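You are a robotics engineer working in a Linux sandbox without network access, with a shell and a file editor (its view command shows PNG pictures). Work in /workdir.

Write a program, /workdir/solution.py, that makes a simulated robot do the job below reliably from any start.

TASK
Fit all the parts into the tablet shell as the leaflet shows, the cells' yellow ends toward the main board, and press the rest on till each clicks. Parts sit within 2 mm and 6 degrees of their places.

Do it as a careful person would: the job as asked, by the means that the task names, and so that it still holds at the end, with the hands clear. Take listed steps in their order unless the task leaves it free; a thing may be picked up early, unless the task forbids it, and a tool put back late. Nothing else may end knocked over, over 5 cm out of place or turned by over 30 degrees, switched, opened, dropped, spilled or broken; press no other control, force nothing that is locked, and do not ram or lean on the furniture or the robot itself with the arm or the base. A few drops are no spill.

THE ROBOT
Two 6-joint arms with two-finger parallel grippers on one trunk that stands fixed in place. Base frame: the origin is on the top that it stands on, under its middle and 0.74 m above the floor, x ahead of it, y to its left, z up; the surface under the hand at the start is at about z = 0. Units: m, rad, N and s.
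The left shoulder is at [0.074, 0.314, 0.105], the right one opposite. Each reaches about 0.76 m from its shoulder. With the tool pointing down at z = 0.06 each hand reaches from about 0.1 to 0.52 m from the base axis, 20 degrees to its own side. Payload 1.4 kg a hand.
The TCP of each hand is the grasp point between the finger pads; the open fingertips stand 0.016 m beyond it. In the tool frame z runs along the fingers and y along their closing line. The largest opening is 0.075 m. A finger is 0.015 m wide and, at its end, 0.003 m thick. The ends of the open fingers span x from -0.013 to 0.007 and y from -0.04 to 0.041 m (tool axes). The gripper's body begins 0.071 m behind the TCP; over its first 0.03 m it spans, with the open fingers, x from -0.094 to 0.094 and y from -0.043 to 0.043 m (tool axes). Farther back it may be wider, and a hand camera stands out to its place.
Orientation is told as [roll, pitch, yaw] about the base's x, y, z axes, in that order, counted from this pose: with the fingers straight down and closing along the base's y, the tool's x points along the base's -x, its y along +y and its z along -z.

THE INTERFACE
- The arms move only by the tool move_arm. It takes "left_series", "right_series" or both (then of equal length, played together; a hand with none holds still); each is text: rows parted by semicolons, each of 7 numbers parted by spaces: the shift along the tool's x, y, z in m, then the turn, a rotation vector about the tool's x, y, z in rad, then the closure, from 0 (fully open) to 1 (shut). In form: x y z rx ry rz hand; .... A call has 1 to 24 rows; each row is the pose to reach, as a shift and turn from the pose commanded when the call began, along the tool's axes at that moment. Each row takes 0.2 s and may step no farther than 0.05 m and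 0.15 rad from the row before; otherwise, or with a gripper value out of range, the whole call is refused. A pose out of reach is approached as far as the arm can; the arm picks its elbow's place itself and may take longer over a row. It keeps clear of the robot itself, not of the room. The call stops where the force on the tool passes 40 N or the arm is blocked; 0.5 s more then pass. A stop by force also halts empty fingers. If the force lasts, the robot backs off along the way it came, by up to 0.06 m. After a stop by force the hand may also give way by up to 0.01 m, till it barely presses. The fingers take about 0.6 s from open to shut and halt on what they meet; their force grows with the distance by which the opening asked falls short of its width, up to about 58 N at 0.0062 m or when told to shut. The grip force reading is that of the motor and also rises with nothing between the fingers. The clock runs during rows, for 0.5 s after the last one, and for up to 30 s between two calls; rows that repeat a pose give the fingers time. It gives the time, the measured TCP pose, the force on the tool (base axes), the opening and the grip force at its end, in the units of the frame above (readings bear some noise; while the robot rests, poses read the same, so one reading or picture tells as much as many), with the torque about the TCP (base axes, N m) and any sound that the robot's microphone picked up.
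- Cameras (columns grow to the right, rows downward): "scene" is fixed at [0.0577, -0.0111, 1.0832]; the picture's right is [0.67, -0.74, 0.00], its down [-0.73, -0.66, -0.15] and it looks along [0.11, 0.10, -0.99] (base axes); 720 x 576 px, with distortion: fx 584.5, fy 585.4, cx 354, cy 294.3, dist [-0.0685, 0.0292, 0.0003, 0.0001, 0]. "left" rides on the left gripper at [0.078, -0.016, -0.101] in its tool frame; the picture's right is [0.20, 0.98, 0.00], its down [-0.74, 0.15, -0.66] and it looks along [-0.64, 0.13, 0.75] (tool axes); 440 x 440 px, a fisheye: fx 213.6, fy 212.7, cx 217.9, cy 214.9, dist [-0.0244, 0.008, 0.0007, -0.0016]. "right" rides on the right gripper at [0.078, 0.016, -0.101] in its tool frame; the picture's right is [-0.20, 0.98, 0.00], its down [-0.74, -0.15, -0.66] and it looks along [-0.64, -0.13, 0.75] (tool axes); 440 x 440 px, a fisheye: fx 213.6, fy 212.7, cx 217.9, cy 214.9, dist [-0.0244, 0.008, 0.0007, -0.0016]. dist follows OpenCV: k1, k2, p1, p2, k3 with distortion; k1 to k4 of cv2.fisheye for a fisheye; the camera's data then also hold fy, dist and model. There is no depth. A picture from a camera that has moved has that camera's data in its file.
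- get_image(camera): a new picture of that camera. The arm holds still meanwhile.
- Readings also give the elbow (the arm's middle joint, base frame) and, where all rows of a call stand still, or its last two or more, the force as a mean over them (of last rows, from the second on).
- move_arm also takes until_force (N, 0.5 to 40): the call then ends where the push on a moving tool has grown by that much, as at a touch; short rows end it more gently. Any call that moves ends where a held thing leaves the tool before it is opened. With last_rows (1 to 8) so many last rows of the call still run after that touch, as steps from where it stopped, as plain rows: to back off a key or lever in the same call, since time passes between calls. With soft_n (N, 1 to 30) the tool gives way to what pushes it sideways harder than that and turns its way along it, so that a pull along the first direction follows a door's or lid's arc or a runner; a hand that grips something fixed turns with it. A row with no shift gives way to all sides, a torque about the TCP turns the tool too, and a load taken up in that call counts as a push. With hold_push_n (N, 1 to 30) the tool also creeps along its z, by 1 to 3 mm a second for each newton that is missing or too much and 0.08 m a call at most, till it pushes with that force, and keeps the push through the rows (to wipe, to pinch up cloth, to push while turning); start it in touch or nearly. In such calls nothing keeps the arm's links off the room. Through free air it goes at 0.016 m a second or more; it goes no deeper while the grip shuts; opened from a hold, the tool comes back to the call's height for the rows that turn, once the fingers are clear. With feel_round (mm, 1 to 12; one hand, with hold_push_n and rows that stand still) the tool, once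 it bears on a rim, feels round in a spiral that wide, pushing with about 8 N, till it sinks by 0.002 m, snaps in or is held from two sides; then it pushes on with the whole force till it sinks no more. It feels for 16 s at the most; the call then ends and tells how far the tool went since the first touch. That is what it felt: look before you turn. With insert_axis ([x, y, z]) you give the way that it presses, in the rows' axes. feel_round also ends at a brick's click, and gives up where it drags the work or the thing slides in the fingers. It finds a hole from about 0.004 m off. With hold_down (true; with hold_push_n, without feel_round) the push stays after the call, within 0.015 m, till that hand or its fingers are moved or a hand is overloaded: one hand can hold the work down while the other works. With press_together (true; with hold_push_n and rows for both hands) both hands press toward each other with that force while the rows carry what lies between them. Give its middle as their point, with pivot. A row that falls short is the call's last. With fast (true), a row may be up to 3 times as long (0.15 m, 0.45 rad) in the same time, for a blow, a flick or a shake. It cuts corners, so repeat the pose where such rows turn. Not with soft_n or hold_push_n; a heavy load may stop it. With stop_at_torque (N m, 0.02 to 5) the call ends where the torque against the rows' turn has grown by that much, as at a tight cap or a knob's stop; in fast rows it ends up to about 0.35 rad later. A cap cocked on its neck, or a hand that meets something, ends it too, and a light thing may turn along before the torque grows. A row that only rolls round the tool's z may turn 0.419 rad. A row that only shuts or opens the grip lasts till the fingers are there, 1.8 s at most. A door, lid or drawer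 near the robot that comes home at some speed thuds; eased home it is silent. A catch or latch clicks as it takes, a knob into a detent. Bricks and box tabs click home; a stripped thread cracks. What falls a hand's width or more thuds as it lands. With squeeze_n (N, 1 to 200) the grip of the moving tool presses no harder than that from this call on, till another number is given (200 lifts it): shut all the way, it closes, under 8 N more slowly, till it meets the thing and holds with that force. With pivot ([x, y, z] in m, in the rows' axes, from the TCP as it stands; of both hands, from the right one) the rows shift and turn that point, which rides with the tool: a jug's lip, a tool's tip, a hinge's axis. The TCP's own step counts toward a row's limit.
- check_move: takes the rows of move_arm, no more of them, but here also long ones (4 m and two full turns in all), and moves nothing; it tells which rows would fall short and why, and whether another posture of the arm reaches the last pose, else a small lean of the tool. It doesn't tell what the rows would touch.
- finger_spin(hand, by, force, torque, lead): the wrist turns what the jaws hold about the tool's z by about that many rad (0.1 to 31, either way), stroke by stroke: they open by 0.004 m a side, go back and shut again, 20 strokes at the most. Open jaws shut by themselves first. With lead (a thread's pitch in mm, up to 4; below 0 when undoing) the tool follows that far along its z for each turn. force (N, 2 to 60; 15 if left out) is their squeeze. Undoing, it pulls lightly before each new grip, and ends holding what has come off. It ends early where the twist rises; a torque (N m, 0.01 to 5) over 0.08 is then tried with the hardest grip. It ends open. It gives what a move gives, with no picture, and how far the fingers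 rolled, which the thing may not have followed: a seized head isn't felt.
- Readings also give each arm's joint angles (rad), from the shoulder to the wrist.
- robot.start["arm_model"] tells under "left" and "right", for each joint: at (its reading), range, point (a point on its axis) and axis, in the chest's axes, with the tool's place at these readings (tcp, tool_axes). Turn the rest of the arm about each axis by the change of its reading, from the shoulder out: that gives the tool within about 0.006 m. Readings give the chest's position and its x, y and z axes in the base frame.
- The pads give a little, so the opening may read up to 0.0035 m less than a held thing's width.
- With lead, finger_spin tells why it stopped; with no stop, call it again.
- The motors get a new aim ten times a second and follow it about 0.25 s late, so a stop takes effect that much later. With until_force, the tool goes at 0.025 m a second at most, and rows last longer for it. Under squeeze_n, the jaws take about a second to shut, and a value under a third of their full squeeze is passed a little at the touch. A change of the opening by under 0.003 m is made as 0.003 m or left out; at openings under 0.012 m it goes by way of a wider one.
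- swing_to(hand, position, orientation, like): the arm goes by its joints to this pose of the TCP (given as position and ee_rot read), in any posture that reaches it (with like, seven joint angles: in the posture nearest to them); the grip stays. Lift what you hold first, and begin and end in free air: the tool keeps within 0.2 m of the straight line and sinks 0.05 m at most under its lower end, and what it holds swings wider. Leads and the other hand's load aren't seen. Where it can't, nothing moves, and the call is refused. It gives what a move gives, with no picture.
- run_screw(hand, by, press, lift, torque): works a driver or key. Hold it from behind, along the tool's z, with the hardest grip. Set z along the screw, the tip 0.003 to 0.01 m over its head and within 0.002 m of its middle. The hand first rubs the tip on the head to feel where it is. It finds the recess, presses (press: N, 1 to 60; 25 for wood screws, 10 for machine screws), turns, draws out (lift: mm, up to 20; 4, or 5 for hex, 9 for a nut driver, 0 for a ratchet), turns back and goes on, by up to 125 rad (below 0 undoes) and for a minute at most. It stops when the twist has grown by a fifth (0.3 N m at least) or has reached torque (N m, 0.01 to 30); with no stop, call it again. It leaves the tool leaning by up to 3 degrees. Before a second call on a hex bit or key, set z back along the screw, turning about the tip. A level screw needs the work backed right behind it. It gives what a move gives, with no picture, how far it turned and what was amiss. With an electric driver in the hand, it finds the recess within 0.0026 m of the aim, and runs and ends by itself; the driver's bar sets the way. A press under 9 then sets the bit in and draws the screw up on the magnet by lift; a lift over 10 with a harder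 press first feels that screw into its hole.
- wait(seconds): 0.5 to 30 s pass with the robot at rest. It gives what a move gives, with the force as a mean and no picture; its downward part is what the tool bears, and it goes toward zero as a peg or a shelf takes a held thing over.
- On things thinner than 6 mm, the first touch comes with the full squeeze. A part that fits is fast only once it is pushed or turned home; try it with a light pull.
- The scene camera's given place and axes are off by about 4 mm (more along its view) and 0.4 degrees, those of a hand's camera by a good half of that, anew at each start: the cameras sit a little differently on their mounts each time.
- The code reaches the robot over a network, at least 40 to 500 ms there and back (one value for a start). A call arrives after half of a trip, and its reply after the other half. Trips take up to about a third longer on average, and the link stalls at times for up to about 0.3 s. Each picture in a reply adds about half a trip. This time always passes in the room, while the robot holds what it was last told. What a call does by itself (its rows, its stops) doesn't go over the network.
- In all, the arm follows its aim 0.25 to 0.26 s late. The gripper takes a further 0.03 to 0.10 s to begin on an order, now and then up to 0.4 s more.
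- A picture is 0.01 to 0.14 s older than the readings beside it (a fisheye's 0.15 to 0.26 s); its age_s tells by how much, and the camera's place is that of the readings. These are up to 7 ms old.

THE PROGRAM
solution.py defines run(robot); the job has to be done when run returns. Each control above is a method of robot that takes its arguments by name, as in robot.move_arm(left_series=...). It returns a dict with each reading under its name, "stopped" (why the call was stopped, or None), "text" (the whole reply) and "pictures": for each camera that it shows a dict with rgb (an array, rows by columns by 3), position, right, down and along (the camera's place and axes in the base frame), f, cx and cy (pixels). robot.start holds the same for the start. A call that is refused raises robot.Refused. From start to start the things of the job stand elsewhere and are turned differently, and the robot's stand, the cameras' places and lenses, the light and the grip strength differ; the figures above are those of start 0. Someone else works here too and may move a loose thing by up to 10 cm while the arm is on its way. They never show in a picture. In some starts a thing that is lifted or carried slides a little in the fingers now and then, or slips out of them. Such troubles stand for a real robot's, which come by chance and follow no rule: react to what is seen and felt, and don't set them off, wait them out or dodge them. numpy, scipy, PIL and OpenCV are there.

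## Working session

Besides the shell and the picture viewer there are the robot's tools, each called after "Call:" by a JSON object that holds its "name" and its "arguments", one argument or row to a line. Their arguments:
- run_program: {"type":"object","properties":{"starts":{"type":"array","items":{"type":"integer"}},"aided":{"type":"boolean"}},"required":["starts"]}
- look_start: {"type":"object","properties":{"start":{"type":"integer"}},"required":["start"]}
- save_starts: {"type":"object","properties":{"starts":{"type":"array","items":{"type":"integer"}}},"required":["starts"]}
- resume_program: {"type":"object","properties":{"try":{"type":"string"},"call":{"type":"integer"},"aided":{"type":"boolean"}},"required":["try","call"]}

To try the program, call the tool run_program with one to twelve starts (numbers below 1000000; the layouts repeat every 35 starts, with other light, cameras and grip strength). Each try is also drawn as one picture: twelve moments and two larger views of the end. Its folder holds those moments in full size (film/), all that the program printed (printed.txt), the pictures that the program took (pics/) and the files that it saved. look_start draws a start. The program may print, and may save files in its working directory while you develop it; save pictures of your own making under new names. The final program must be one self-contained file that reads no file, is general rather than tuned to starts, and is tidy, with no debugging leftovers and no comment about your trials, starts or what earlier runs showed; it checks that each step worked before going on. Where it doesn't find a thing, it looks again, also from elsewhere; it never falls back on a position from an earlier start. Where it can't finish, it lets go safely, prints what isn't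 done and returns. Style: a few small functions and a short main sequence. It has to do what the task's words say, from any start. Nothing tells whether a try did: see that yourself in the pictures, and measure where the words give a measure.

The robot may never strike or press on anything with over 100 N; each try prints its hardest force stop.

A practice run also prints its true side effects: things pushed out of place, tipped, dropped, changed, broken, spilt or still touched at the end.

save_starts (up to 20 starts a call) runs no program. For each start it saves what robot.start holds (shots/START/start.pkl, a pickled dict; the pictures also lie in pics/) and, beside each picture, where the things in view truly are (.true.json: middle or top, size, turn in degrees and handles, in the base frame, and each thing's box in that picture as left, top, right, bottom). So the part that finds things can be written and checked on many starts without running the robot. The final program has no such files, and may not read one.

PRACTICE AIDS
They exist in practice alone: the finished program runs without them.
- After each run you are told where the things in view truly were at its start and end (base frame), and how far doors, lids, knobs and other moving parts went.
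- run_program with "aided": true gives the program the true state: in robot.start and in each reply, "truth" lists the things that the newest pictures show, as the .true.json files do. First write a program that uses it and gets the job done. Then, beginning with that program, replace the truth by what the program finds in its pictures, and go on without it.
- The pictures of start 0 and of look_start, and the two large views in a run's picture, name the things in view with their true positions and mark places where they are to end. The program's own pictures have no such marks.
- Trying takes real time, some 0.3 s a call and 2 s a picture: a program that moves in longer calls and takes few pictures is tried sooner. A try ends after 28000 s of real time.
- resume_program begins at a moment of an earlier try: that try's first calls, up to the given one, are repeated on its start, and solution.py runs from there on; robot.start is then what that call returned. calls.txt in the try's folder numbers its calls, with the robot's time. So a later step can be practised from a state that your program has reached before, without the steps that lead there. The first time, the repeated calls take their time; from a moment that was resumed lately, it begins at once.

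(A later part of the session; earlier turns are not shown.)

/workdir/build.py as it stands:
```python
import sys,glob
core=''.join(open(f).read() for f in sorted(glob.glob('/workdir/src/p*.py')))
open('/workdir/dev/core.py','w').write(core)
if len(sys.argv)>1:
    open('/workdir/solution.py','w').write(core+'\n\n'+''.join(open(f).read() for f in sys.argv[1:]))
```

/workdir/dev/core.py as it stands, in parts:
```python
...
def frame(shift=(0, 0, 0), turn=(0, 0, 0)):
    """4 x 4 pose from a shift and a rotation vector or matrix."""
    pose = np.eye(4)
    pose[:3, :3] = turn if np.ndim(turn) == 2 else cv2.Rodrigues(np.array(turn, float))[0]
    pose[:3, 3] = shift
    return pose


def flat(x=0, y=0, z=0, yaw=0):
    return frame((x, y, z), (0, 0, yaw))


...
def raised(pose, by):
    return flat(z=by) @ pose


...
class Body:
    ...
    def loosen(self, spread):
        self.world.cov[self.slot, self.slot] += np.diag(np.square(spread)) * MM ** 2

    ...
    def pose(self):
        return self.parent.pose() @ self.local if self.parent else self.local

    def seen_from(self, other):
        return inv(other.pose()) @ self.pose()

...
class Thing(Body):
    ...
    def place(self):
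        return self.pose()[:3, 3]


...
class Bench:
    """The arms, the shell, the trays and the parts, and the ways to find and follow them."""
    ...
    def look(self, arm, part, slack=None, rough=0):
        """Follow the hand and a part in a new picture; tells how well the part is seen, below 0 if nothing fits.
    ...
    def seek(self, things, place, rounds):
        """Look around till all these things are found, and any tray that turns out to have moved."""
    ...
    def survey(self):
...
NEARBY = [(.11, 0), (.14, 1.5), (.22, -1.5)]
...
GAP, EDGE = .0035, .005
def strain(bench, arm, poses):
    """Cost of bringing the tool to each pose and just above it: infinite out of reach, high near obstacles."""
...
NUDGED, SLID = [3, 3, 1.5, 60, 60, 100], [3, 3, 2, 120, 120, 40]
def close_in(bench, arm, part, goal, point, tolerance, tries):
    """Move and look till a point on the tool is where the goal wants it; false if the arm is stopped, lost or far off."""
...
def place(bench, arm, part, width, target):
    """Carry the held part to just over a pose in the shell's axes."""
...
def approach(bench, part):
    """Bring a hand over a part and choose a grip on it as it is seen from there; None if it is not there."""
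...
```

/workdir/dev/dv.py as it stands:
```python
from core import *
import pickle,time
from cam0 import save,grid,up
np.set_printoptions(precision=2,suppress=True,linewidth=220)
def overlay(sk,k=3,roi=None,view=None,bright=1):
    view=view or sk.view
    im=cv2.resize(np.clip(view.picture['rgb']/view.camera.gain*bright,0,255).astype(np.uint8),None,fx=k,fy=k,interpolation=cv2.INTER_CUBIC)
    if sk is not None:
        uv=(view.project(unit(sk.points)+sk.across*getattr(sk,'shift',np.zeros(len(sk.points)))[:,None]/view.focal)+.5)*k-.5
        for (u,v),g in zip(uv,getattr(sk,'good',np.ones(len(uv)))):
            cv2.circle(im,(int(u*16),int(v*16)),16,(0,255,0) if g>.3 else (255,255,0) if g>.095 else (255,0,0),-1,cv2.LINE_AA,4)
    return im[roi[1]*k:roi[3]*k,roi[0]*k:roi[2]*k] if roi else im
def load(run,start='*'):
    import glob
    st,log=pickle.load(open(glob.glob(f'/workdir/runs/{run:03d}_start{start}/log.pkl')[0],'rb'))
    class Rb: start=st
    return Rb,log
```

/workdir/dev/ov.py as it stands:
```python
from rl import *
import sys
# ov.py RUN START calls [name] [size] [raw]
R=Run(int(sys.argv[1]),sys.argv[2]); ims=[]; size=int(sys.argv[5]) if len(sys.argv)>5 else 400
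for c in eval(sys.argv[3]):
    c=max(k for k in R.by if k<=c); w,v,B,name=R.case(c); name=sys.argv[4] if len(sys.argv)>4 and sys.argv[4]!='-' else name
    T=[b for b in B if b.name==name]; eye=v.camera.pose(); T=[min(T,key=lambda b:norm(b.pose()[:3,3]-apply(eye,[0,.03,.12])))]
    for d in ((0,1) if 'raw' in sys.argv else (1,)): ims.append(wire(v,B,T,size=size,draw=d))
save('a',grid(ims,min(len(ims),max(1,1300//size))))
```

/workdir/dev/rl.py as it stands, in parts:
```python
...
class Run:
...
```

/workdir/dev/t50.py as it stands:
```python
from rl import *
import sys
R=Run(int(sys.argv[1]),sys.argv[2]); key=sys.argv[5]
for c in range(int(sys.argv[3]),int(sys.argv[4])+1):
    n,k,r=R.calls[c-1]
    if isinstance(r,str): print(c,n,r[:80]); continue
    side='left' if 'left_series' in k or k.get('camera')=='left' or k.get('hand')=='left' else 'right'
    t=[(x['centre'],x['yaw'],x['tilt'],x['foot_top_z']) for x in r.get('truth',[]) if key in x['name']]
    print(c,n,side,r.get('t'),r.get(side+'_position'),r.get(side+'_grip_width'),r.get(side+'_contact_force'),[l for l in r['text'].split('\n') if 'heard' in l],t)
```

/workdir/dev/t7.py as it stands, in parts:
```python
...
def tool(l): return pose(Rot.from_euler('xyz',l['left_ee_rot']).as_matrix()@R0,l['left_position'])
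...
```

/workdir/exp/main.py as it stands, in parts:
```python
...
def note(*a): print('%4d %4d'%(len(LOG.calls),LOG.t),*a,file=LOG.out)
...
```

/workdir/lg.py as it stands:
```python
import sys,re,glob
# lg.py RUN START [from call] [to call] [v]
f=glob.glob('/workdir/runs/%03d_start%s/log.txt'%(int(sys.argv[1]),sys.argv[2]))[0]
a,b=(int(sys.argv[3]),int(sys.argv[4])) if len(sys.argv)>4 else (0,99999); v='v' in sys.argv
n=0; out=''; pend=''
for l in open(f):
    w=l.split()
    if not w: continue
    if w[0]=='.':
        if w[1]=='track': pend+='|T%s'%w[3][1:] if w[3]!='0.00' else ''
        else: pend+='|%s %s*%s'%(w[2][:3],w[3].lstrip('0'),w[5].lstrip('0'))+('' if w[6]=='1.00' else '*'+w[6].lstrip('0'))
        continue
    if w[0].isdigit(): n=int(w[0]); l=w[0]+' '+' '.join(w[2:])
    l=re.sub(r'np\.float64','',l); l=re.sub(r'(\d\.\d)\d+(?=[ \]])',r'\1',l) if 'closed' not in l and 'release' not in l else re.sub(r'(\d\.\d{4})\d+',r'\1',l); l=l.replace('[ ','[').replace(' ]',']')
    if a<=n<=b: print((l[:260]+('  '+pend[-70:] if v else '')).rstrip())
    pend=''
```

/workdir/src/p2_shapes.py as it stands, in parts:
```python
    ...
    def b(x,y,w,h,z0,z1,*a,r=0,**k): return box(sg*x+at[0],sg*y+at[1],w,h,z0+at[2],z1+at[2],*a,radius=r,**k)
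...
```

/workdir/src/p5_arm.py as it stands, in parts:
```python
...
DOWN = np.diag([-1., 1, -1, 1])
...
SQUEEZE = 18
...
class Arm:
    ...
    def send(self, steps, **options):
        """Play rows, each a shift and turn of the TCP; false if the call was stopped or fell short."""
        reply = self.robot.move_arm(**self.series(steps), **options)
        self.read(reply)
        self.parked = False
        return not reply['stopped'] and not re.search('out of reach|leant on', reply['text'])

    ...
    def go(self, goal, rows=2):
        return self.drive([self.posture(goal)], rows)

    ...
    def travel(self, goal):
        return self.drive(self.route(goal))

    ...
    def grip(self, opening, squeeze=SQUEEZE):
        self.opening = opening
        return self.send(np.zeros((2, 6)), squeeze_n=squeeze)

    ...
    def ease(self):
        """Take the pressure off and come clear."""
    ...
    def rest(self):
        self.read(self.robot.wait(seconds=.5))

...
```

View /workdir/v/a.png

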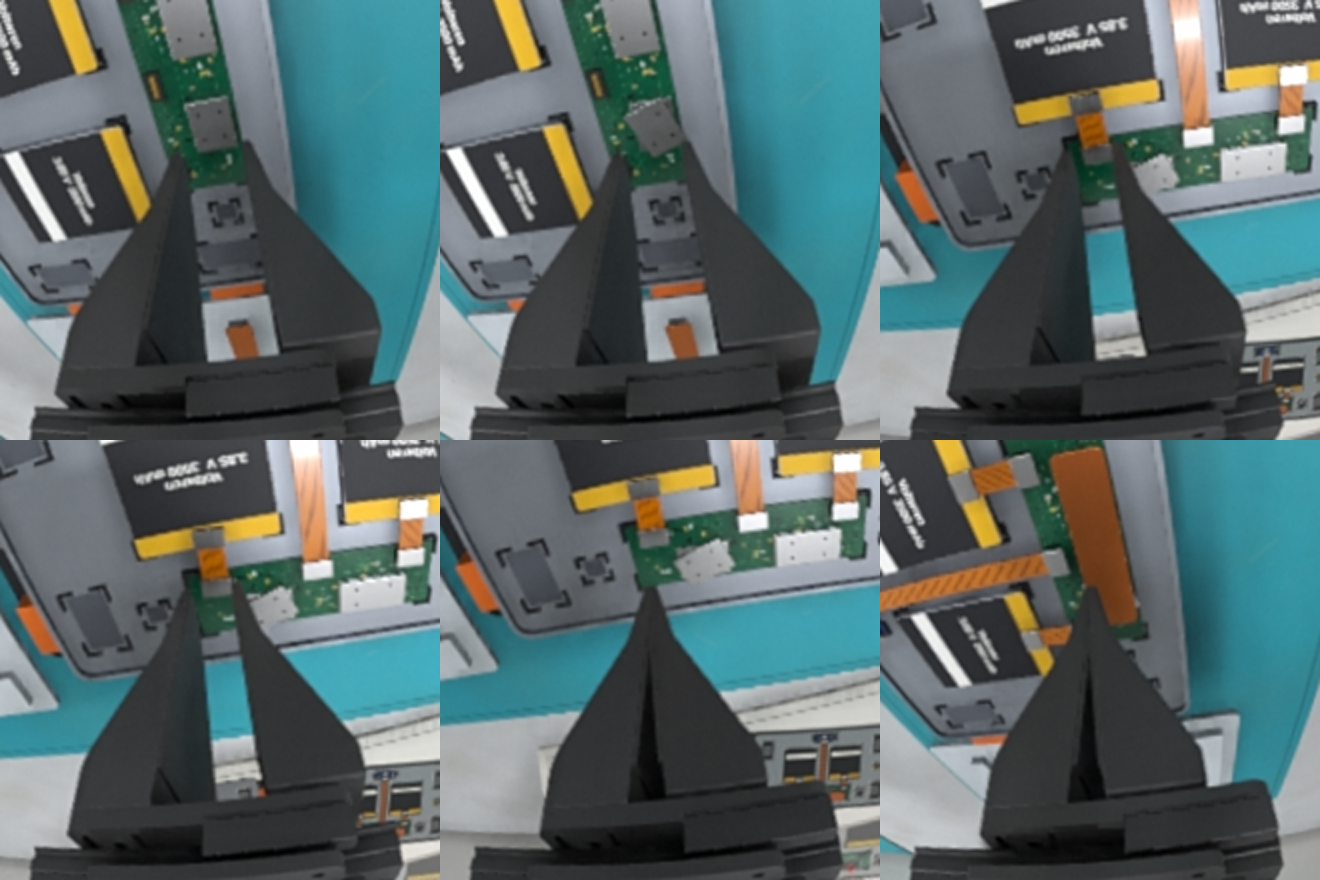

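```bash
cd /workdir && python3 lg.py 22 78 17 90 v | cut -c1-120; python3 lg.py 22 71 304 336 v | cut -c1-120 | grep -v late; cd dev;  python3 t50.py 22 78 17 90 'main board' | grep -v "None None None None \[\] \[\]" | awk 'NR%3==0' | cut -c1-150
```

```text
17 found cell score 0.8 [98.2 91.7 0.1] -119.17181325958991  91|cel .65*.60*.00|cel .58*.00|cel .72*.03|cel .81*.00*.25|
17 PART board 0
17 plan 3.8 right [0.0 0. -0. 0. 0.1 0.] ((0.0), (0.4), (0.0)) [0. 48. 19.3]
24 miss [1.9 0.5 0.6 -10.7 -3.8 2.6] 0.91  |T.69|boa .95*.97|T.69|boa .93*.98
26 miss [0.4 0.5 3.3 -3.6 -1.5 -0.0] 0.90  |T.69|boa .92*.98
28 miss [0.3 0.9 0.5 -8.2 -2.4 -1.2] 0.92  |T.71|boa .93*.98
30 miss [-0.2 0.5 -1.7 -0.1 1.0 0.2] 0.91  |T.71|boa .93*.98
32 miss [-0.2 -0.1 -1.7 2.0 0.1 -0.6] 0.91  |T.69|boa .93*.98
34 miss [-0.2 -0.1 -1.6 0.4 0.7 -0.9] 0.90  |T.70|boa .92*.98
36 ! move_arm ['stopped in row 4 (right hand): the held thing left the tool; the commanded pose is now the measured one'
37 closed 0.0 [-0.37 0. -1.66] plan z -0.8 [0.4 -0.5 0.2]
39 PART board 1
39 plan 2.6 right [0. 0. -0. 0. 0.2 0.] ((0.0), (0.0), (1.0)) [0. 48. 19.3]
46 miss [1.1 0.6 0.8 -2.9 2.3 0.5] 0.86  |T.62|boa .93*.98|T.63|boa .87*.99
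48 miss [1.0 -0.5 -2.6 -4.7 3.0 -1.4] 0.81  |T.72|boa .83*.98
50 miss [1.1 -0.4 -3.0 5.4 3.8 0.7] 0.81  |T.72|boa .82*.98
52 miss [1.0 -0.5 -2.9 3.8 3.2 0.2] 0.76  |T.77|boa .77*.99
54 miss [1.0 -0.5 -2.9 3.4 2.8 0.0] 0.80  |T.75|boa .81*.98
56 miss [1.0 -0.5 -2.9 2.2 3.6 -0.0] 0.81  |T.75|boa .82*.98
58 miss [1.0 -0.5 -2.9 1.4 4.0 -0.3] 0.82  |T.74|boa .83*.98
60 PART board 2
60 plan 3.3 right [0. 0. -0. 0. 0.1 0.] ((0.0), (0.0), (0.0)) [0. 48. 19.3]
67 miss [0.3 1.1 6.3 -10.9 1.5 -0.7] 0.81  |T.75|boa .93*.93|T.72|boa .83*.97
69 miss [-2.1 -0.1 2.9 -8.4 -11.1 -0.1] 0.85  |T.74|boa .87*.97
71 miss [-0.5 -0.5 0.5 5.5 1.1 -2.8] 0.85  |T.70|boa .88*.97
73 miss [0.2 -0.4 -2.6 3.6 2.8 1.2] 0.83  |T.74|boa .84*.98
75 miss [0.1 -0.4 -2.6 3.7 1.9 -0.9] 0.84  |T.73|boa .86*.98
77 miss [0.1 -0.4 -2.6 3.7 1.7 -0.3] 0.82  |T.73|boa .84*.98
78 late [0. -0.0 -0.0 0.0 0.0 -0.]
80 miss [0.1 -0.4 -2.6 4.0 2.1 0.8] 0.84  |T.75|boa .85*.99
81 late [0.0 -0.0 -0.0 0.0 0.0 0.]
83 miss [0.2 -0.4 -2.6 3.5 2.7 1.0] 0.84  |T.77|boa .85*.98
84 late [0.0 -0.0 -0.0 0.0 0.0 0.]
86 miss [0.1 -0.4 -2.6 3.1 2.3 0.6] 0.83  |T.77|boa .84*.99
88 PART board 3
88 plan 4.5 right [0.0 0. -0. 0. 0.2 0.] ((0.0), (0.4), (1.0)) [0. 48. 19.3]
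304 shifted [2.8 27.3 -0.7 41.7 63.6 17.9]  |T.94|lon .33*.10*.49|lon .72*1.00*.87
304 plan 3.4 left [0. 0.0 -0. 0. 0. 1.5] ((1.0), (0.4), (0.0)) [0. -13.3 23.]
311 miss [-0.8 -1.1 -2.5 75.5 3.7 -2.4] 0.57  |T.94|lon .67*1.00*.93|T.94|lon .57*1.00*.95
313 miss [-0.3 -1.0 -0.4 88.3 3.6 -1.1] 0.59  |T.94|lon .59*1.00*.92
315 miss [-0.2 -0.7 0.4 41. -10.9 -3.7] 0.69  |T.93|lon .70*.99*.87
318 miss [-10.8 -11.7 -6.1 101.6 -60.7 -15.5] 0.75  |T.92|lon .75*1.00*.71
321 miss [-10.7 -11.8 -6.4 126.2 -70.0 -22.2] 0.69  |T.91|lon .69*1.00*.69
324 miss [-10.7 -11.9 -6.9 140.5 -80.1 -23.2] 0.65  |T.92|lon .65*1.00*.74
327 miss [-9.6 -11.2 -7.2 150.5 -89.6 -30.1] 0.61  |T.92|lon .61*1.00*.74
330 miss [-9.1 -10.5 -7.3 150.4 -107.5 -32.7] 0.70  |T.91|lon .70*1.00*.80
333 miss [-7.2 -8.9 -6.9 157.2 -108.9 -26.3] 0.69  |T.93|lon .69*1.00*.79
336 PART longrib 2
336 plan 9.1 left [0. 0.0 0. 0.3 -0.3 1.5] ((1.0), (0.4), (0.0)) [0. -13.3 23.]
19 check_move right None None None None [] [([0.297, -0.656, 0.002], 53.0, 0, [0.0, 0.003])]
22 move_arm right 39.8 [0.3092, -0.6337, 0.0567] 0.04 [-1.1, 0.3, -0.9] [] [([0.297, -0.656, 0.002], 53.0, 0, [0.0, 0.003])]
25 move_arm right 42.7 [0.3102, -0.6351, 0.0248] 0.04 [2.3, -2.4, 0.2] [] [([0.297, -0.656, 0.002], 53.0, 0, [0.0, 0.003])]
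28 get_image right None None None None [] [([0.297, -0.656, 0.002], 53.0, 0, [0.0, 0.003])]
31 move_arm right 47.9 [0.3104, -0.6353, 0.0181] 0.04 [-0.4, 1.6, 2.0] [] [([0.297, -0.656, 0.002], 53.0, 0, [0.0, 0.003])]
34 get_image right None None None None [] [([0.297, -0.656, 0.002], 53.0, 0, [0.0, 0.003])]
37 swing_to right 54.5 [0.3098, -0.6348, 0.0474] 0.0 [0.4, -0.5, 0.2] [] [([0.296, -0.656, 0.002], 53.0, 0, [0.0, 0.003])]
40 check_move right None None None None [] [([0.296, -0.656, 0.002], 53.0, 0, [0.0, 0.003])]
43 get_image right None None None None [] [([0.296, -0.656, 0.002], 53.0, 0, [0.0, 0.003])]
46 get_image right None None None None [] [([0.296, -0.656, 0.002], 53.0, 0, [0.0, 0.003])]
49 move_arm right 65.7 [0.2991, -0.6501, 0.0197] 0.04 [1.2, -1.8, 1.4] [] [([0.296, -0.656, 0.002], 53.0, 0, [0.0, 0.003])]
52 get_image right None None None None [] [([0.296, -0.656, 0.002], 53.0, 0, [0.0, 0.003])]
55 move_arm right 70.9 [0.2984, -0.6501, 0.0189] 0.04 [1.3, 0.6, 5.2] [] [([0.296, -0.656, 0.002], 53.0, 0, [0.0, 0.003])]
58 get_image right None None None None [] [([0.296, -0.656, 0.002], 53.0, 0, [0.0, 0.003])]
61 check_move right None None None None [] [([0.296, -0.656, 0.002], 53.0, 0, [0.0, 0.003])]
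64 get_image right None None None None [] [([0.296, -0.656, 0.002], 53.0, 0, [0.0, 0.003])]
67 get_image right None None None None [] [([0.296, -0.656, 0.002], 53.0, 0, [0.0, 0.003])]
70 move_arm right 84.3 [0.2987, -0.6503, 0.0268] 0.04 [1.7, -1.3, 0.3] [] [([0.296, -0.656, 0.002], 53.0, 0, [0.0, 0.003])]
73 get_image right None None None None [] [([0.296, -0.656, 0.002], 53.0, 0, [0.0, 0.003])]
76 move_arm right 89.5 [0.2969, -0.6509, 0.0181] 0.04 [0.0, 1.1, 4.9] [] [([0.296, -0.656, 0.002], 53.0, 0, [0.0, 0.003])]
79 move_arm right 92.6 [0.297, -0.6508, 0.018] 0.04 [0.0, 0.9, 5.6] [] [([0.296, -0.656, 0.002], 53.0, 0, [0.0, 0.003])]
82 move_arm right 95.6 [0.2969, -0.6509, 0.0179] 0.04 [0.3, 1.5, 7.8] [] [([0.296, -0.656, 0.002], 53.0, 0, [0.0, 0.003])]
85 move_arm right 98.7 [0.2968, -0.6509, 0.0178] 0.04 [0.9, 1.5, 7.1] [] [([0.296, -0.656, 0.002], 53.0, 0, [0.0, 0.003])]
88 move_arm right 101.6 [0.2968, -0.6494, 0.044] 0.04 [0.5, 0.1, -1.3] [] [([0.296, -0.656, 0.002], 53.0, 0, [0.0, 0.003])]
```

```bash
cd /workdir && cat exp/grips.py; ls runs | tail -22 | tr '\n' ' '; for d in runs/021*; do echo $d; grep -v '^ *\. ' $d/log.txt | grep -v miss | cut -c1-150 | tail -32; done; for d in runs/01[3-9]* runs/020* runs/022*; do echo -n "$d: "; [ -f $d/log.txt ] && awk '/PART board/{p=1} /PART charger/{p=0} p&&/closed/{printf "%s ", $4}' $d/log.txt; echo; done
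```

```text
def job(robot):
    global SQUEEZE
    bench=Bench(robot); bench.survey(); part=[p for p in bench.parts if p.name=='board'][0]
    def true():
        b=[t for t in robot.calls[-1][2].get('truth',[]) if t['name']=='main board']
        return b and (b[0]['centre'],b[0]['tilt'])
    home=part.pose()@flat(0,-.02)
    for rep in range(3):
        for mode in 'TLMPSWQ':
            way=approach(bench,part)
            if not way: note('lost'); part.found=False; bench.seek([part],part.place(),NEARBY); continue
            arm,grip,width=way[:3]; lean=dict(L=.3,M=-.3,Q=-.55).get(mode,0)
            grip=flat(0,0,-.0006+.0053*abs(lean),round(heading(grip@DOWN)/np.pi)*np.pi)@frame(turn=(0,lean,0))@DOWN
            SQUEEZE=dict(W=4,P=45).get(mode,18)
            above=lambda h:lambda: raised(part.pose()@grip,h)
            arm.grip(width+2*GAP+.001)
            if not close_in(bench,arm,part,above(.011),lambda:np.eye(4),[1.3,1.3,3,40,40,40],2): continue
            close_in(bench,arm,part,above(0),lambda:np.eye(4),[2,1.5,2,60,60,40],1)
            if mode in 'LMQ': arm.go(above(-.002)())
            if mode=='P': arm.send(np.zeros((8,6)),hold_push_n=22); arm.opening=0; arm.send(np.zeros((6,6)),hold_push_n=22,squeeze_n=SQUEEZE)
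            else: arm.grip(0)
            w=arm.width; f=arm.force
            if mode=='P': arm.ease()
            elif mode=='T':
                for k in range(10):
                    arm.send([[0,0,-.002,0,0,0]]*2); note('   step',arm.reading[2,3]*1e3,arm.width,arm.force,true())
                    if arm.width<.02: break
                arm.sync()
            else: arm.go(raised(arm.tool.pose(),.025),24 if mode=='S' else 4)
            robot.wait(seconds=3); arm.rest()
            held=arm.width>width-.0035
            note('TRIAL',mode,held,'w %.1f'%(w*1e3),f,true())
            if held: arm.go(above(.002)(),4)
            arm.grip(width+.01); arm.go(above(.03)()); part.loosen(NUDGED)
012_start46 012_start54 012_start58 013_start36 013_start43 014_start36 014_start43 014_start48 015_start36 015_start43 015_start49 016_start1 016_start36 017_start71 017_start78 018_start106 018_start71 019_start71 020_start71 021_start71 022_start71 022_start78 runs/021_start71
 239  269   plan 3.1 right [ 0.    0.   -0.    0.16 -0.    3.14] (np.float64(2.0), np.float64(0.0)) [ 0.  48.  19.3]
 254  281    ! move_arm ['stopped in row 4 (right hand): the held thing left the tool; the commanded pose is now the measured one']
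 257  287 TRIAL W False w 31.4 [0.8 0.9 4. ] ([0.176, -0.229, 0.002], 0)
 259  289   plan 3.0 right [ 0.    0.   -0.    0.16 -0.    3.14] (np.float64(2.0), np.float64(0.0)) [ 0.  48.  19.3]
 275  306 TRIAL Q True w 31.4 [0.  0.5 2. ] ([0.177, -0.23, 0.026], 1)
 278  310   plan 3.0 right [ 0.    0.   -0.    0.16 -0.    3.14] (np.float64(2.0), np.float64(0.0)) [ 0.  48.  19.3]
 291  321    step 1.2350137620540798 0.0314 [ 0.1 -0.5  2.3] ([0.173, -0.23, 0.002], 0)
 292  322    step 1.3397499208714045 0.0314 [0.6 0.1 0.5] ([0.173, -0.231, 0.002], 0)
 293  323    step 1.8467595688386635 0.0314 [-0.3  0.3 -1.1] ([0.172, -0.231, 0.002], 0)
 294  324    ! move_arm ['stopped in row 2 (right hand): the held thing left the tool; the commanded pose is now the measured one']
 294  324    step 3.645392649999742 0.0284 [-0.2 -0.1 -0.2] ([0.173, -0.232, 0.002], 0)
 295  325    step 4.251985160024108 0.0106 [ 1.1 -0.1  0.1] ([0.18, -0.233, 0.002], 0)
 298  330 TRIAL T False w 31.4 [-0.3 -0.2  4.9] ([0.183, -0.234, 0.002], 0)
 300  332   plan 3.2 right [ 0.    0.   -0.    0.    0.    3.14] (np.float64(2.0), np.float64(0.0)) [ 0.  48.  19.3]
 304  334    shifted [ 1.39  9.28 -0.04  4.1   0.51  8.21]
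 304  334    shifted [ 1.39  9.28 -0.04  4.1   0.54  8.21]
 304  334   plan 3.2 right [ 0.    0.   -0.    0.    0.    3.14] (np.float64(2.0), np.float64(0.0)) [ 0.  48.  19.3]
 320  351 TRIAL L True w 31.4 [0.4 0.1 3. ] ([0.18, -0.238, 0.026], 0)
 323  354   plan 3.3 right [ 0.    0.   -0.    0.    0.    3.14] (np.float64(2.0), np.float64(0.0)) [ 0.  48.  19.3]
 337  368    ! move_arm ['stopped in row 4 (right hand): the held thing left the tool; the commanded pose is now the measured one']
 340  373 TRIAL M False w 31.4 [-0.2  0.7  5.3] ([0.181, -0.234, 0.002], 0)
 342  375   plan 3.1 right [ 0.    0.   -0.    0.    0.    3.14] (np.float64(2.0), np.float64(0.0)) [ 0.  48.  19.3]
 357  393 TRIAL P True w 30.7 [-1.   2.3 22.7] ([0.179, -0.234, 0.025], 1)
 360  396   plan 3.2 right [ 0.    0.   -0.    0.    0.    3.14] (np.float64(2.0), np.float64(0.0)) [ 0.  48.  19.3]
 371  407    ! move_arm ['stopped in row 10 (right hand): the held thing left the tool; the commanded pose is now the measured one']
 374  413 TRIAL S False w 31.4 [0.  1.4 5.2] ([0.181, -0.234, 0.002], 0)
 376  415   plan 3.2 right [ 0.    0.   -0.    0.    0.    3.14] (np.float64(2.0), np.float64(0.0)) [ 0.  48.  19.3]
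 387  424    ! move_arm ['stopped in row 4 (right hand): the held thing left the tool; the commanded pose is now the measured one']
 390  429 TRIAL W False w 31.7 [ 0.2 -0.1  1.4] ([0.179, -0.235, 0.002], 0)
 392  432   plan 3.3 right [ 0.    0.   -0.    0.    0.    3.14] (np.float64(2.0), np.float64(0.0)) [ 0.  48.  19.3]
 408  449 TRIAL Q True w 31.4 [-0.6  0.7  2.9] ([0.18, -0.236, 0.026], 0)
 411  453 END cpu 23.197360903
runs/013_start36: 0.0312 0.0312 
runs/013_start43: 0.0314 
runs/014_start36: 0.0312 0.0312 
runs/014_start43: 0.0314 
runs/014_start48: 0.0312 
runs/015_start36: 0.0312 
runs/015_start43: 0.0314 
runs/015_start49: 0.0312 
runs/016_start1: 
runs/016_start36: 
runs/017_start71: 0.0314 0.0314 0.0314 0.0314 0.0314 
runs/017_start78: 0.0 0.0312 
runs/018_start106: 
runs/018_start71: 
runs/019_start71: 
runs/020_start71: 
runs/022_start71: 0.0307 
runs/022_start78: 0.0 0.0 0.0 0.0 0.0 0.0312 0.0307 
```

```bash
cd /workdir/dev && cat > t51.py <<'E'
from rl import *
import sys
R=Run(int(sys.argv[1]),sys.argv[2])
for c in eval(sys.argv[3]):
    c=max(k for k in R.by if k<=c); f=R.by[c]; b=[x for x in f[6] if x[0]==sys.argv[4]][0]; F=[x for x in f[6] if x[0]=='finger']
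    print(c,'part z %.1f tilt'%(b[2][2,3]*1e3),b[2][2,:2]*1e3,'tips z',np.array([x[2][2,3] for x in F])*1e3,'tool lean,roll',F[0][2][2,:2]*1e3)
E
python3 t51.py 22 78 "[24,34,58,86,106,135,216,312,338]" board; python3 t51.py 21 71 "[252,273,290,317,335,353,369,385]" board; rm -f ../v/a.png; python3 ov.py 22 78 "[34,106]" board 600 raw
```

```text
24 part z 1.0 tilt [-7.21 -5.05] tips z [10.48 10.69] tool lean,roll [103.19   5.4 ]
34 part z 1.7 tilt [-12.38  -7.91] tips z [2.38 2.06] tool lean,roll [112.89  -8.26]
58 part z 1.6 tilt [-14.77 -17.36] tips z [3.64 2.9 ] tool lean,roll [217.06 -18.68]
86 part z 1.0 tilt [ -7.56 -15.67] tips z [2.48 1.73] tool lean,roll [109.67 -18.88]
106 part z 1.2 tilt [-16.96  -7.2 ] tips z [2.34 2.36] tool lean,roll [225.74   0.51]
135 part z 1.7 tilt [-13.14 -13.49] tips z [3.59 2.86] tool lean,roll [212.53 -18.29]
216 part z 2.1 tilt [-11.91 -12.08] tips z [4.31 4.1 ] tool lean,roll [314.8   -5.09]
312 part z 1.0 tilt [-6.8 -1.4] tips z [2.76 2.9 ] tool lean,roll [-305.41    3.61]
338 part z 2.4 tilt [15.6  -1.67] tips z [5.01 5.07] tool lean,roll [-373.32    1.7 ]
252 part z -0.9 tilt [-2.14  9.1 ] tips z [-0.22 -0.44] tool lean,roll [ 1.49 -5.58]
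270 part z 0.1 tilt [ 9.21 -8.52] tips z [2.25 2.6 ] tool lean,roll [-519.14    8.77]
289 part z -0.8 tilt [-2.54  5.81] tips z [-0.12 -0.25] tool lean,roll [-2.46 -3.11]
315 part z -0.6 tilt [-3.88 13.08] tips z [2.06 1.84] tool lean,roll [296.69  -5.59]
334 part z -0.3 tilt [-0.22  2.26] tips z [1.78 1.8 ] tool lean,roll [-296.23    0.56]
351 part z -0.5 tilt [-0.33  8.23] tips z [ 0.14 -0.22] tool lean,roll [-2.01 -8.99]
369 part z -0.7 tilt [-1.43 10.22] tips z [ 0.11 -0.22] tool lean,roll [ 0.12 -8.25]
385 part z -0.7 tilt [-2.33 11.38] tips z [ 0.42 -0.18] tool lean,roll [  0.22 -15.26]
```

View /workdir/v/a.png

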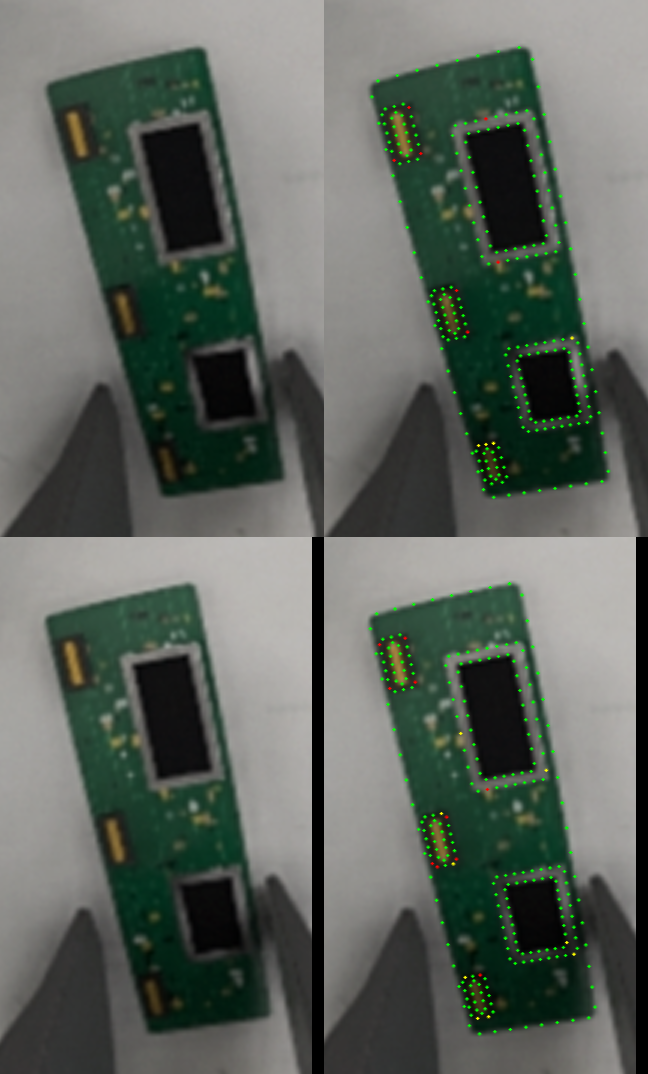

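```bash
cd /workdir && cat > exp/grips.py <<'E'
def job(robot):
    global SQUEEZE
    bench=Bench(robot); bench.survey(); part=[p for p in bench.parts if p.name=='board'][0]
    def true():
        b=[t for t in robot.calls[-1][2].get('truth',[]) if t['name']=='main board']
        return b and (b[0]['centre'],b[0]['tilt'])
    for rep in range(3):
        for mode in 'ABCD':
            way=approach(bench,part)
            if not way: note('lost'); part.found=False; bench.seek([part],part.place(),NEARBY); continue
            arm=way[0]; width=.0055 if mode in 'AC' else .0118
            lean=(0,-.25,.2)[rep]
            gs=np.array([flat(0,-.01158,.0016+.0053*abs(lean),q*np.pi/2)@frame(turn=(0,lean,0))@DOWN for q in ((0,2) if mode in 'AC' else (1,3))])
            c=strain(bench,arm,part.pose()@gs); grip=gs[c.argmin()]
            if c.min()==np.inf: note('unreachable',mode,lean); continue
            above=lambda h:lambda: raised(part.pose()@grip,h)
            arm.opening=width+2*GAP+.001; arm.travel(above(.03)()); bench.look(arm,part,NUDGED,1)
            if not close_in(bench,arm,part,above(.011),lambda:np.eye(4),[1.3,1.3,3,40,40,40],2): continue
            close_in(bench,arm,part,above(0 if mode in 'AB' else .001),lambda:np.eye(4),[2,1.5,.8,60,60,40],1)
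            if mode in 'CD': arm.send(np.zeros((6,6)),hold_push_n=5)
            z=part.seen_from(arm.tool)[2,3]
            arm.grip(0)
            w=arm.width; f=arm.force
            if mode in 'CD': arm.ease()
            else: arm.go(raised(arm.tool.pose(),.035),4)
            p=arm.tool.pose(); arm.go(flat(.04,.03)@p); arm.go(p); arm.rest()
            held=arm.width>width-.0035
            note('TRIAL',mode,lean,held,'z %.1f w %.1f %.1f'%(z*1e3,w*1e3,arm.width*1e3),f,true())
            if held: arm.go(above(.002)(),4)
            arm.grip(width+.01); arm.go(above(.03)()); part.loosen(NUDGED)
E
python3 build.py exp/main.py exp/grips.py
```

```text
(no output)
```

Call:
{"name": "run_program", "arguments": {
  "starts": [78,71],
  "aided": true
}}

```text
start 78: the program ran to its end; ended at 231 s after 184 calls; force stops 0; side effects: none; picture: runs/023_start78/film.png
truly, at the start (base frame, m): battery cell middle [0.306, 0.221, 0.006], turned -41.0 degrees; battery cell middle [0.098, 0.093, 0.002], turned -120.0 degrees; main board middle [0.297, -0.656, 0.002], turned 53.0 degrees; short ribbon middle [0.235, -0.47, 0.013], turned -90.0 degrees; short ribbon middle [0.235, -0.514, 0.013], turned -90.0 degrees; speaker box middle [0.319, 0.1, 0.015], turned -93.0 degrees; speaker box middle [0.316, 0.056, 0.015], turned -93.0 degrees; speaker box middle [0.314, 0.012, 0.015], turned -93.0 degrees; speaker box middle [0.311, -0.032, 0.015], turned -93.0 degrees; large camera middle [0.245, 0.038, 0.015], turned -93.0 degrees; small camera middle [0.242, -0.012, 0.015], turned -93.0 degrees; vibration motor middle [0.248, 0.088, 0.014], turned -93.0 degrees; charging board middle [0.235, -0.404, 0.014], turned 90.0 degrees; long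 ribbon middle [0.37, -0.517, 0.013], turned -90.0 degrees; long shield can middle [0.303, -0.456, 0.013], turned -90.0 degrees; short shield can middle [0.303, -0.396, 0.013], turned -90.0 degrees
truly, at the end (base frame, m): battery cell middle [0.306, 0.221, 0.006], turned -41.0 degrees; battery cell middle [0.098, 0.093, 0.002], turned -120.0 degrees; main board middle [0.297, -0.656, 0.002], turned 53.0 degrees; short ribbon middle [0.235, -0.47, 0.013], turned -90.0 degrees; short ribbon middle [0.235, -0.514, 0.013], turned -90.0 degrees; speaker box middle [0.319, 0.1, 0.015], turned -93.0 degrees; speaker box middle [0.316, 0.056, 0.015], turned -93.0 degrees; speaker box middle [0.314, 0.012, 0.015], turned -93.0 degrees; speaker box middle [0.311, -0.032, 0.015], turned -93.0 degrees; large camera middle [0.245, 0.038, 0.015], turned -93.0 degrees; small camera middle [0.242, -0.012, 0.015], turned -93.0 degrees; vibration motor middle [0.248, 0.088, 0.014], turned -93.0 degrees; charging board middle [0.235, -0.404, 0.014], turned 90.0 degrees; long ribbon middle [0.37, -0.517, 0.013], turned -90.0 degrees; long shield can middle [0.303, -0.456, 0.013], turned -90.0 degrees; short shield can middle [0.303, -0.396, 0.013], turned -90.0 degrees

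start 71: the program ran to its end; ended at 144 s after 162 calls; force stops 0; side effects: none; picture: runs/023_start71/film.png
truly, at the start (base frame, m): battery cell middle [0.285, 0.42, 0.006], turned -137.0 degrees; battery cell middle [0.139, -0.042, 0.002], turned 135.0 degrees; main board middle [0.17, -0.222, 0.002], turned -104.0 degrees; short ribbon middle [0.262, -0.29, 0.013], turned -88.0 degrees; short ribbon middle [0.264, -0.334, 0.013], turned -88.0 degrees; speaker box middle [0.32, 0.311, 0.015], turned -90.0 degrees; speaker box middle [0.32, 0.267, 0.015], turned -90.0 degrees; speaker box middle [0.32, 0.223, 0.015], turned -90.0 degrees; speaker box middle [0.32, 0.179, 0.015], turned -90.0 degrees; large camera middle [0.25, 0.245, 0.015], turned -90.0 degrees; small camera middle [0.25, 0.195, 0.015], turned -90.0 degrees; vibration motor middle [0.25, 0.295, 0.014], turned -90.0 degrees; charging board middle [0.259, -0.224, 0.014], turned 92.0 degrees; long ribbon middle [0.399, -0.332, 0.013], turned -88.0 degrees; long shield can middle [0.329, -0.274, 0.013], turned -88.0 degrees; short shield can middle [0.327, -0.214, 0.013], turned -88.0 degrees
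truly, at the end (base frame, m): battery cell middle [0.285, 0.42, 0.006], turned -137.0 degrees; battery cell middle [0.139, -0.042, 0.002], turned 135.0 degrees; main board middle [0.173, -0.222, 0.002], turned -105.0 degrees; short ribbon middle [0.262, -0.29, 0.013], turned -88.0 degrees; short ribbon middle [0.264, -0.334, 0.013], turned -88.0 degrees; speaker box middle [0.32, 0.311, 0.015], turned -90.0 degrees; speaker box middle [0.32, 0.267, 0.015], turned -90.0 degrees; speaker box middle [0.32, 0.223, 0.015], turned -90.0 degrees; speaker box middle [0.32, 0.179, 0.015], turned -90.0 degrees; large camera middle [0.25, 0.245, 0.015], turned -90.0 degrees; small camera middle [0.25, 0.195, 0.015], turned -90.0 degrees; vibration motor middle [0.25, 0.295, 0.014], turned -90.0 degrees; charging board middle [0.259, -0.224, 0.014], turned 92.0 degrees; long ribbon middle [0.399, -0.332, 0.013], turned -88.0 degrees; long shield can middle [0.329, -0.274, 0.013], turned -88.0 degrees; short shield can middle [0.327, -0.214, 0.013], turned -88.0 degrees
```

```bash
cd /workdir; for s in 78 71; do python3 lg.py 23 $s | grep -E 'TRIAL|unreach|lost|Error|line' | cut -c1-150; done;  python3 lg.py 23 78 17 60 | cut -c1-120
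```

```text
36 TRIAL A 0 True z 1.4 w 5.0 5.0 [1.5 -0.4 2.2] ([0.294, -0.656, 0.0], 1)
149 TRIAL A 0.2 True z 2.8 w 5.0 5.0 [-0.6 0.2 1.1] ([0.296, -0.656, 0.0], 0)
156 unreachable B 0.2
177 TRIAL C 0.2 True z 1.7 w 5.0 5.0 [1.3 0.3 5.7] ([0.293, -0.653, 0.0], 3)
184 unreachable D 0.2
117 TRIAL A 0.2 False z 7.3 w 0.0 0.0 [0.7 0.6 -0.2] ([0.17, -0.222, 0.0], 0)
151 TRIAL C 0.2 False z 4.9 w 0.0 0.0 [3.6 3. 2.] ([0.173, -0.222, 0.0], 0)
17 found cell score 0.8 [97.5 91.8 0.4] -119.07595368027141
17 plan 3.8 right [0.0 0. -0. 0. 0.1 0.] ((0.0), (0.4), (0.0)) [0. 48. 19.3]
25 miss [2.4 1.3 0.1 6.2 -8.1 5.9] 0.89
27 miss [-0.2 -0.8 -1.6 3.5 0.7 -1.9] 0.82
29 miss [-0.1 0.3 -1.0 -3.5 5.6 1.6] 0.86
31 miss [-0.9 -0.4 0.2 -3.8 0.4 -3.7] 0.84
36 TRIAL A 0 True z 1.4 w 5.0 5.0 [1.5 -0.4 2.2] ([0.294, -0.656, 0.0], 1)
39 plan 4.1 right [0. 0. 0. 0. 0.2 0.] ((0.0), (0.0), (1.0)) [0. 48. 19.3]
44 ! move_arm ['the right forearm leant on something, up to 27 N']
45 sync refused it found no way there; nothing moved
47 ! move_arm ['the right forearm leant on something, up to 42 N', 'stopped in row 2 (right hand): the arm was blocked (
48 sync refused it found no way there; nothing moved
48 plan 4.0 right [0. 0. 0. 0. 0.2 0.] ((0.0), (0.0), (1.0)) [0. 48. 19.3]
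51 late [-0.0 0.0 -0.0 -0. -0. -0.]
54 late [-0. 0.0 -0.0 -0. 0.0 0.]
57 late [-0.0 0.0 -0.0 0. -0. -0.]
59 miss [2.9 -10.3 -5.0 22.2 6.1 3.0] 0.74
60 late [-0. 0.0 -0.0 -0. 0.0 -0.]
```

```bash
cd /workdir && grep -E 'TRIAL' runs/023_start*/log.txt | cut -c1-170; python3 lg.py 23 71 15 120 v| cut -c1-140; cd dev; python3 - <<'E'
from rl import *
R=Run(23,78)
for c in range(40,50):
    n,k,r=R.calls[c-1]
    if isinstance(r,str) or 'right_position' not in r: print(c,n,r if isinstance(r,str) else r['text'][:100]); continue
    print(c,n,r['right_position'],r['right_ee_rot'],r['right_joint angles'],r['right_elbow'],r['stopped'])
E
```

```text
runs/023_start71/log.txt: 117  104 TRIAL A 0.2 False z 7.3 w 0.0 0.0 [ 0.7  0.6 -0.2] ([0.17, -0.222, 0.002], 0)
runs/023_start71/log.txt: 151  133 TRIAL C 0.2 False z 4.9 w 0.0 0.0 [3.6 3.  2. ] ([0.173, -0.222, 0.002], 0)
runs/023_start78/log.txt:  36   54 TRIAL A 0 True z 1.4 w 5.0 5.0 [ 1.5 -0.4  2.2] ([0.294, -0.656, 0.03], 1)
runs/023_start78/log.txt: 149  197 TRIAL A 0.2 True z 2.8 w 5.0 5.0 [-0.6  0.2  1.1] ([0.296, -0.656, 0.041], 0)
runs/023_start78/log.txt: 177  224 TRIAL C 0.2 True z 1.7 w 5.0 5.0 [1.3 0.3 5.7] ([0.293, -0.653, 0.023], 3)
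17 found board score 0.9 [179.7 -216.5 -0.4] -103.47343750756218  27*.05*.48|boa .18*.06*.13|boa .31*.05*.00|boa .21*.05*.11|boa .32*.01
17 plan 4.5 right [-0.0 0. 0. 0.1 -0. 3.1] ((2.0), (0.4), (0.0)) [0. 48. 19.3]
25 miss [1.3 -5.4 -0.8 19.0 15.3 -28.8] 0.71  3|boa .92*.68*.89|boa .92*.68*.89|boa .92*.68*.89|T.70|boa .86*.83*.84
26 late [0. 0.0 -0.0 0.0 0.0 -0.0]
28 miss [1.3 -5.2 -0.4 17.4 14.4 -30.6] 0.69  |T.70|boa .86*.81*.83
29 late [0. 0.0 -0.0 0. 0.0 -0.0]
31 miss [1.3 -5.2 -0.4 16.4 14.5 -30.9] 0.70  |T.70|boa .87*.81*.83
32 late [-0. 0.0 -0.0 0. 0.0 -0.0]
34 miss [1.3 -5.2 -0.4 16.0 14.8 -31.5] 0.70  |T.72|boa .86*.82*.84
35 late [-0. 0.0 -0.0 0. 0.0 -0.0]
37 miss [1.3 -5.2 -0.3 15.9 14.5 -31.9] 0.70  |T.73|boa .87*.81*.84
38 late [-0. 0.0 -0.0 0. 0.0 -0.0]
40 miss [1.3 -5.2 -0.3 16.1 14.6 -32.1] 0.70  |T.71|boa .87*.81*.82
40 plan 3.1 right [0. 0. -0. 0.1 -0. 3.1] ((2.0), (0.0), (0.0)) [0. 48. 19.3]
43 late [0.0 0.0 -0.0 -0.0 0.0 -0.0]
46 ! move_arm ["right hand out of reach, approached as far as the arm can: row 9 (row 9: the arm would meet the robot's body; short by 0.0 m
49 ! move_arm ["right hand out of reach, approached as far as the arm can: row 3 (row 3: the arm would meet the robot's body; short by 0.0 m
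50 plan 2.9 right [0. 0. -0. 0.1 -0. 3.1] ((2.0), (0.0), (0.0)) [0. 48. 19.3]
55 late [0. -0. 0.0 0. 0.0 -0.0]  |T.59|boa .94*.92
58 ! move_arm ["right hand out of reach, approached as far as the arm can: row 1 (row 1: the arm would meet the robot's body; short by 0.0 m
59 plan 3.0 right [0. 0. -0. 0.1 -0. 3.1] ((2.0), (0.0), (0.0)) [0. 48. 19.3]
64 ! move_arm ["right hand out of reach, approached as far as the arm can: row 6 (row 6: the arm would meet the robot's body; short by 0.0 m
67 ! move_arm ["right hand out of reach, approached as far as the arm can: row 3 (row 3: the arm would meet the robot's body; short by 0.0 m
68 plan 3.0 right [0. 0. -0. 0.1 -0. 3.1] ((2.0), (0.0), (0.0)) [0. 48. 19.3]
75 ! move_arm ["right hand out of reach, approached as far as the arm can: row 1 (row 1: the arm would meet the robot's body; short by 0.0 m
76 plan 3.0 right [0. 0. -0. 0.1 -0. 3.1] ((2.0), (0.0), (0.0)) [0. 48. 19.3]
81 ! move_arm ["right hand out of reach, approached as far as the arm can: row 6 (row 6: the arm would meet the robot's body; short by 0.0 m
84 ! move_arm ["right hand out of reach, approached as far as the arm can: row 2 (row 2: the arm would meet the robot's body; short by 0.0 m
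85 plan 3.0 right [0. 0. -0. 0.1 -0. 3.1] ((2.0), (0.0), (0.0)) [0. 48. 19.3]
92 ! move_arm ["right hand out of reach, approached as far as the arm can: row 1 (row 1: the arm would meet the robot's body; short by 0.0 m
93 plan 2.9 right [0. 0. -0. 0.1 -0. 3.1] ((2.0), (0.0), (0.0)) [0. 48. 19.3]
98 ! move_arm ["right hand out of reach, approached as far as the arm can: row 6 (row 6: the arm would meet the robot's body; short by 0.0 m
101 ! move_arm ["right hand out of reach, approached as far as the arm can: row 2 (row 2: the arm would meet the robot's body; short by 0.0 
102 plan 3.0 right [0. 0. -0. 0.1 -0. 3.1] ((2.0), (0.0), (0.0)) [0. 48. 19.3]
110 miss [0.9 -0.6 0.5 3.3 -1.4 -8.3] 0.74  6|boa .91*.75*.84|boa .92*.75*.84|boa .92*.75*.84|T.60|boa .86*.86*.86
111 ! move_arm ["right hand out of reach, approached as far as the arm can: row 2 (row 2: the arm would meet the robot's body; short by 0.0 
117 TRIAL A 0.2 False z 7.3 w 0.0 0.0 [0.7 0.6 -0.2] ([0.17, -0.222, 0.0], 0)
119 plan 3.0 right [0. 0. -0. 0.1 -0. 3.1] ((2.0), (0.0), (0.0)) [0. 48. 19.3]
40 check_move every row is in reach
41 check_move every row is in reach
42 move_arm [0.2995, -0.6504, 0.0616] [0.005, 0.216, 0.887] [-0.785, 0.559, 0.0, 1.414, 1.154, 1.787, -1.672] [0.173, -0.413, 0.329] None
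43 get_image taken
44 move_arm [0.3013, -0.6264, 0.0916] [-0.007, 0.068, -0.639] [-0.897, 0.833, 0.0, 0.796, 1.576, 1.593, -0.257] [0.1939, -0.4683, 0.283] None
45 swing_to it found no way there; nothing moved
46 get_image taken
47 move_arm [0.2946, -0.6175, 0.0892] [0.003, 0.105, -0.639] [-0.895, 0.815, 0.0, 0.848, 1.581, 1.593, -0.255] [0.1919, -0.4661, 0.2861] stopped in row 2 (right hand): the arm was blocked (forearm on something outside); the commanded pose is now the measured one
48 swing_to it found no way there; nothing moved
49 check_move every row is in reach
```

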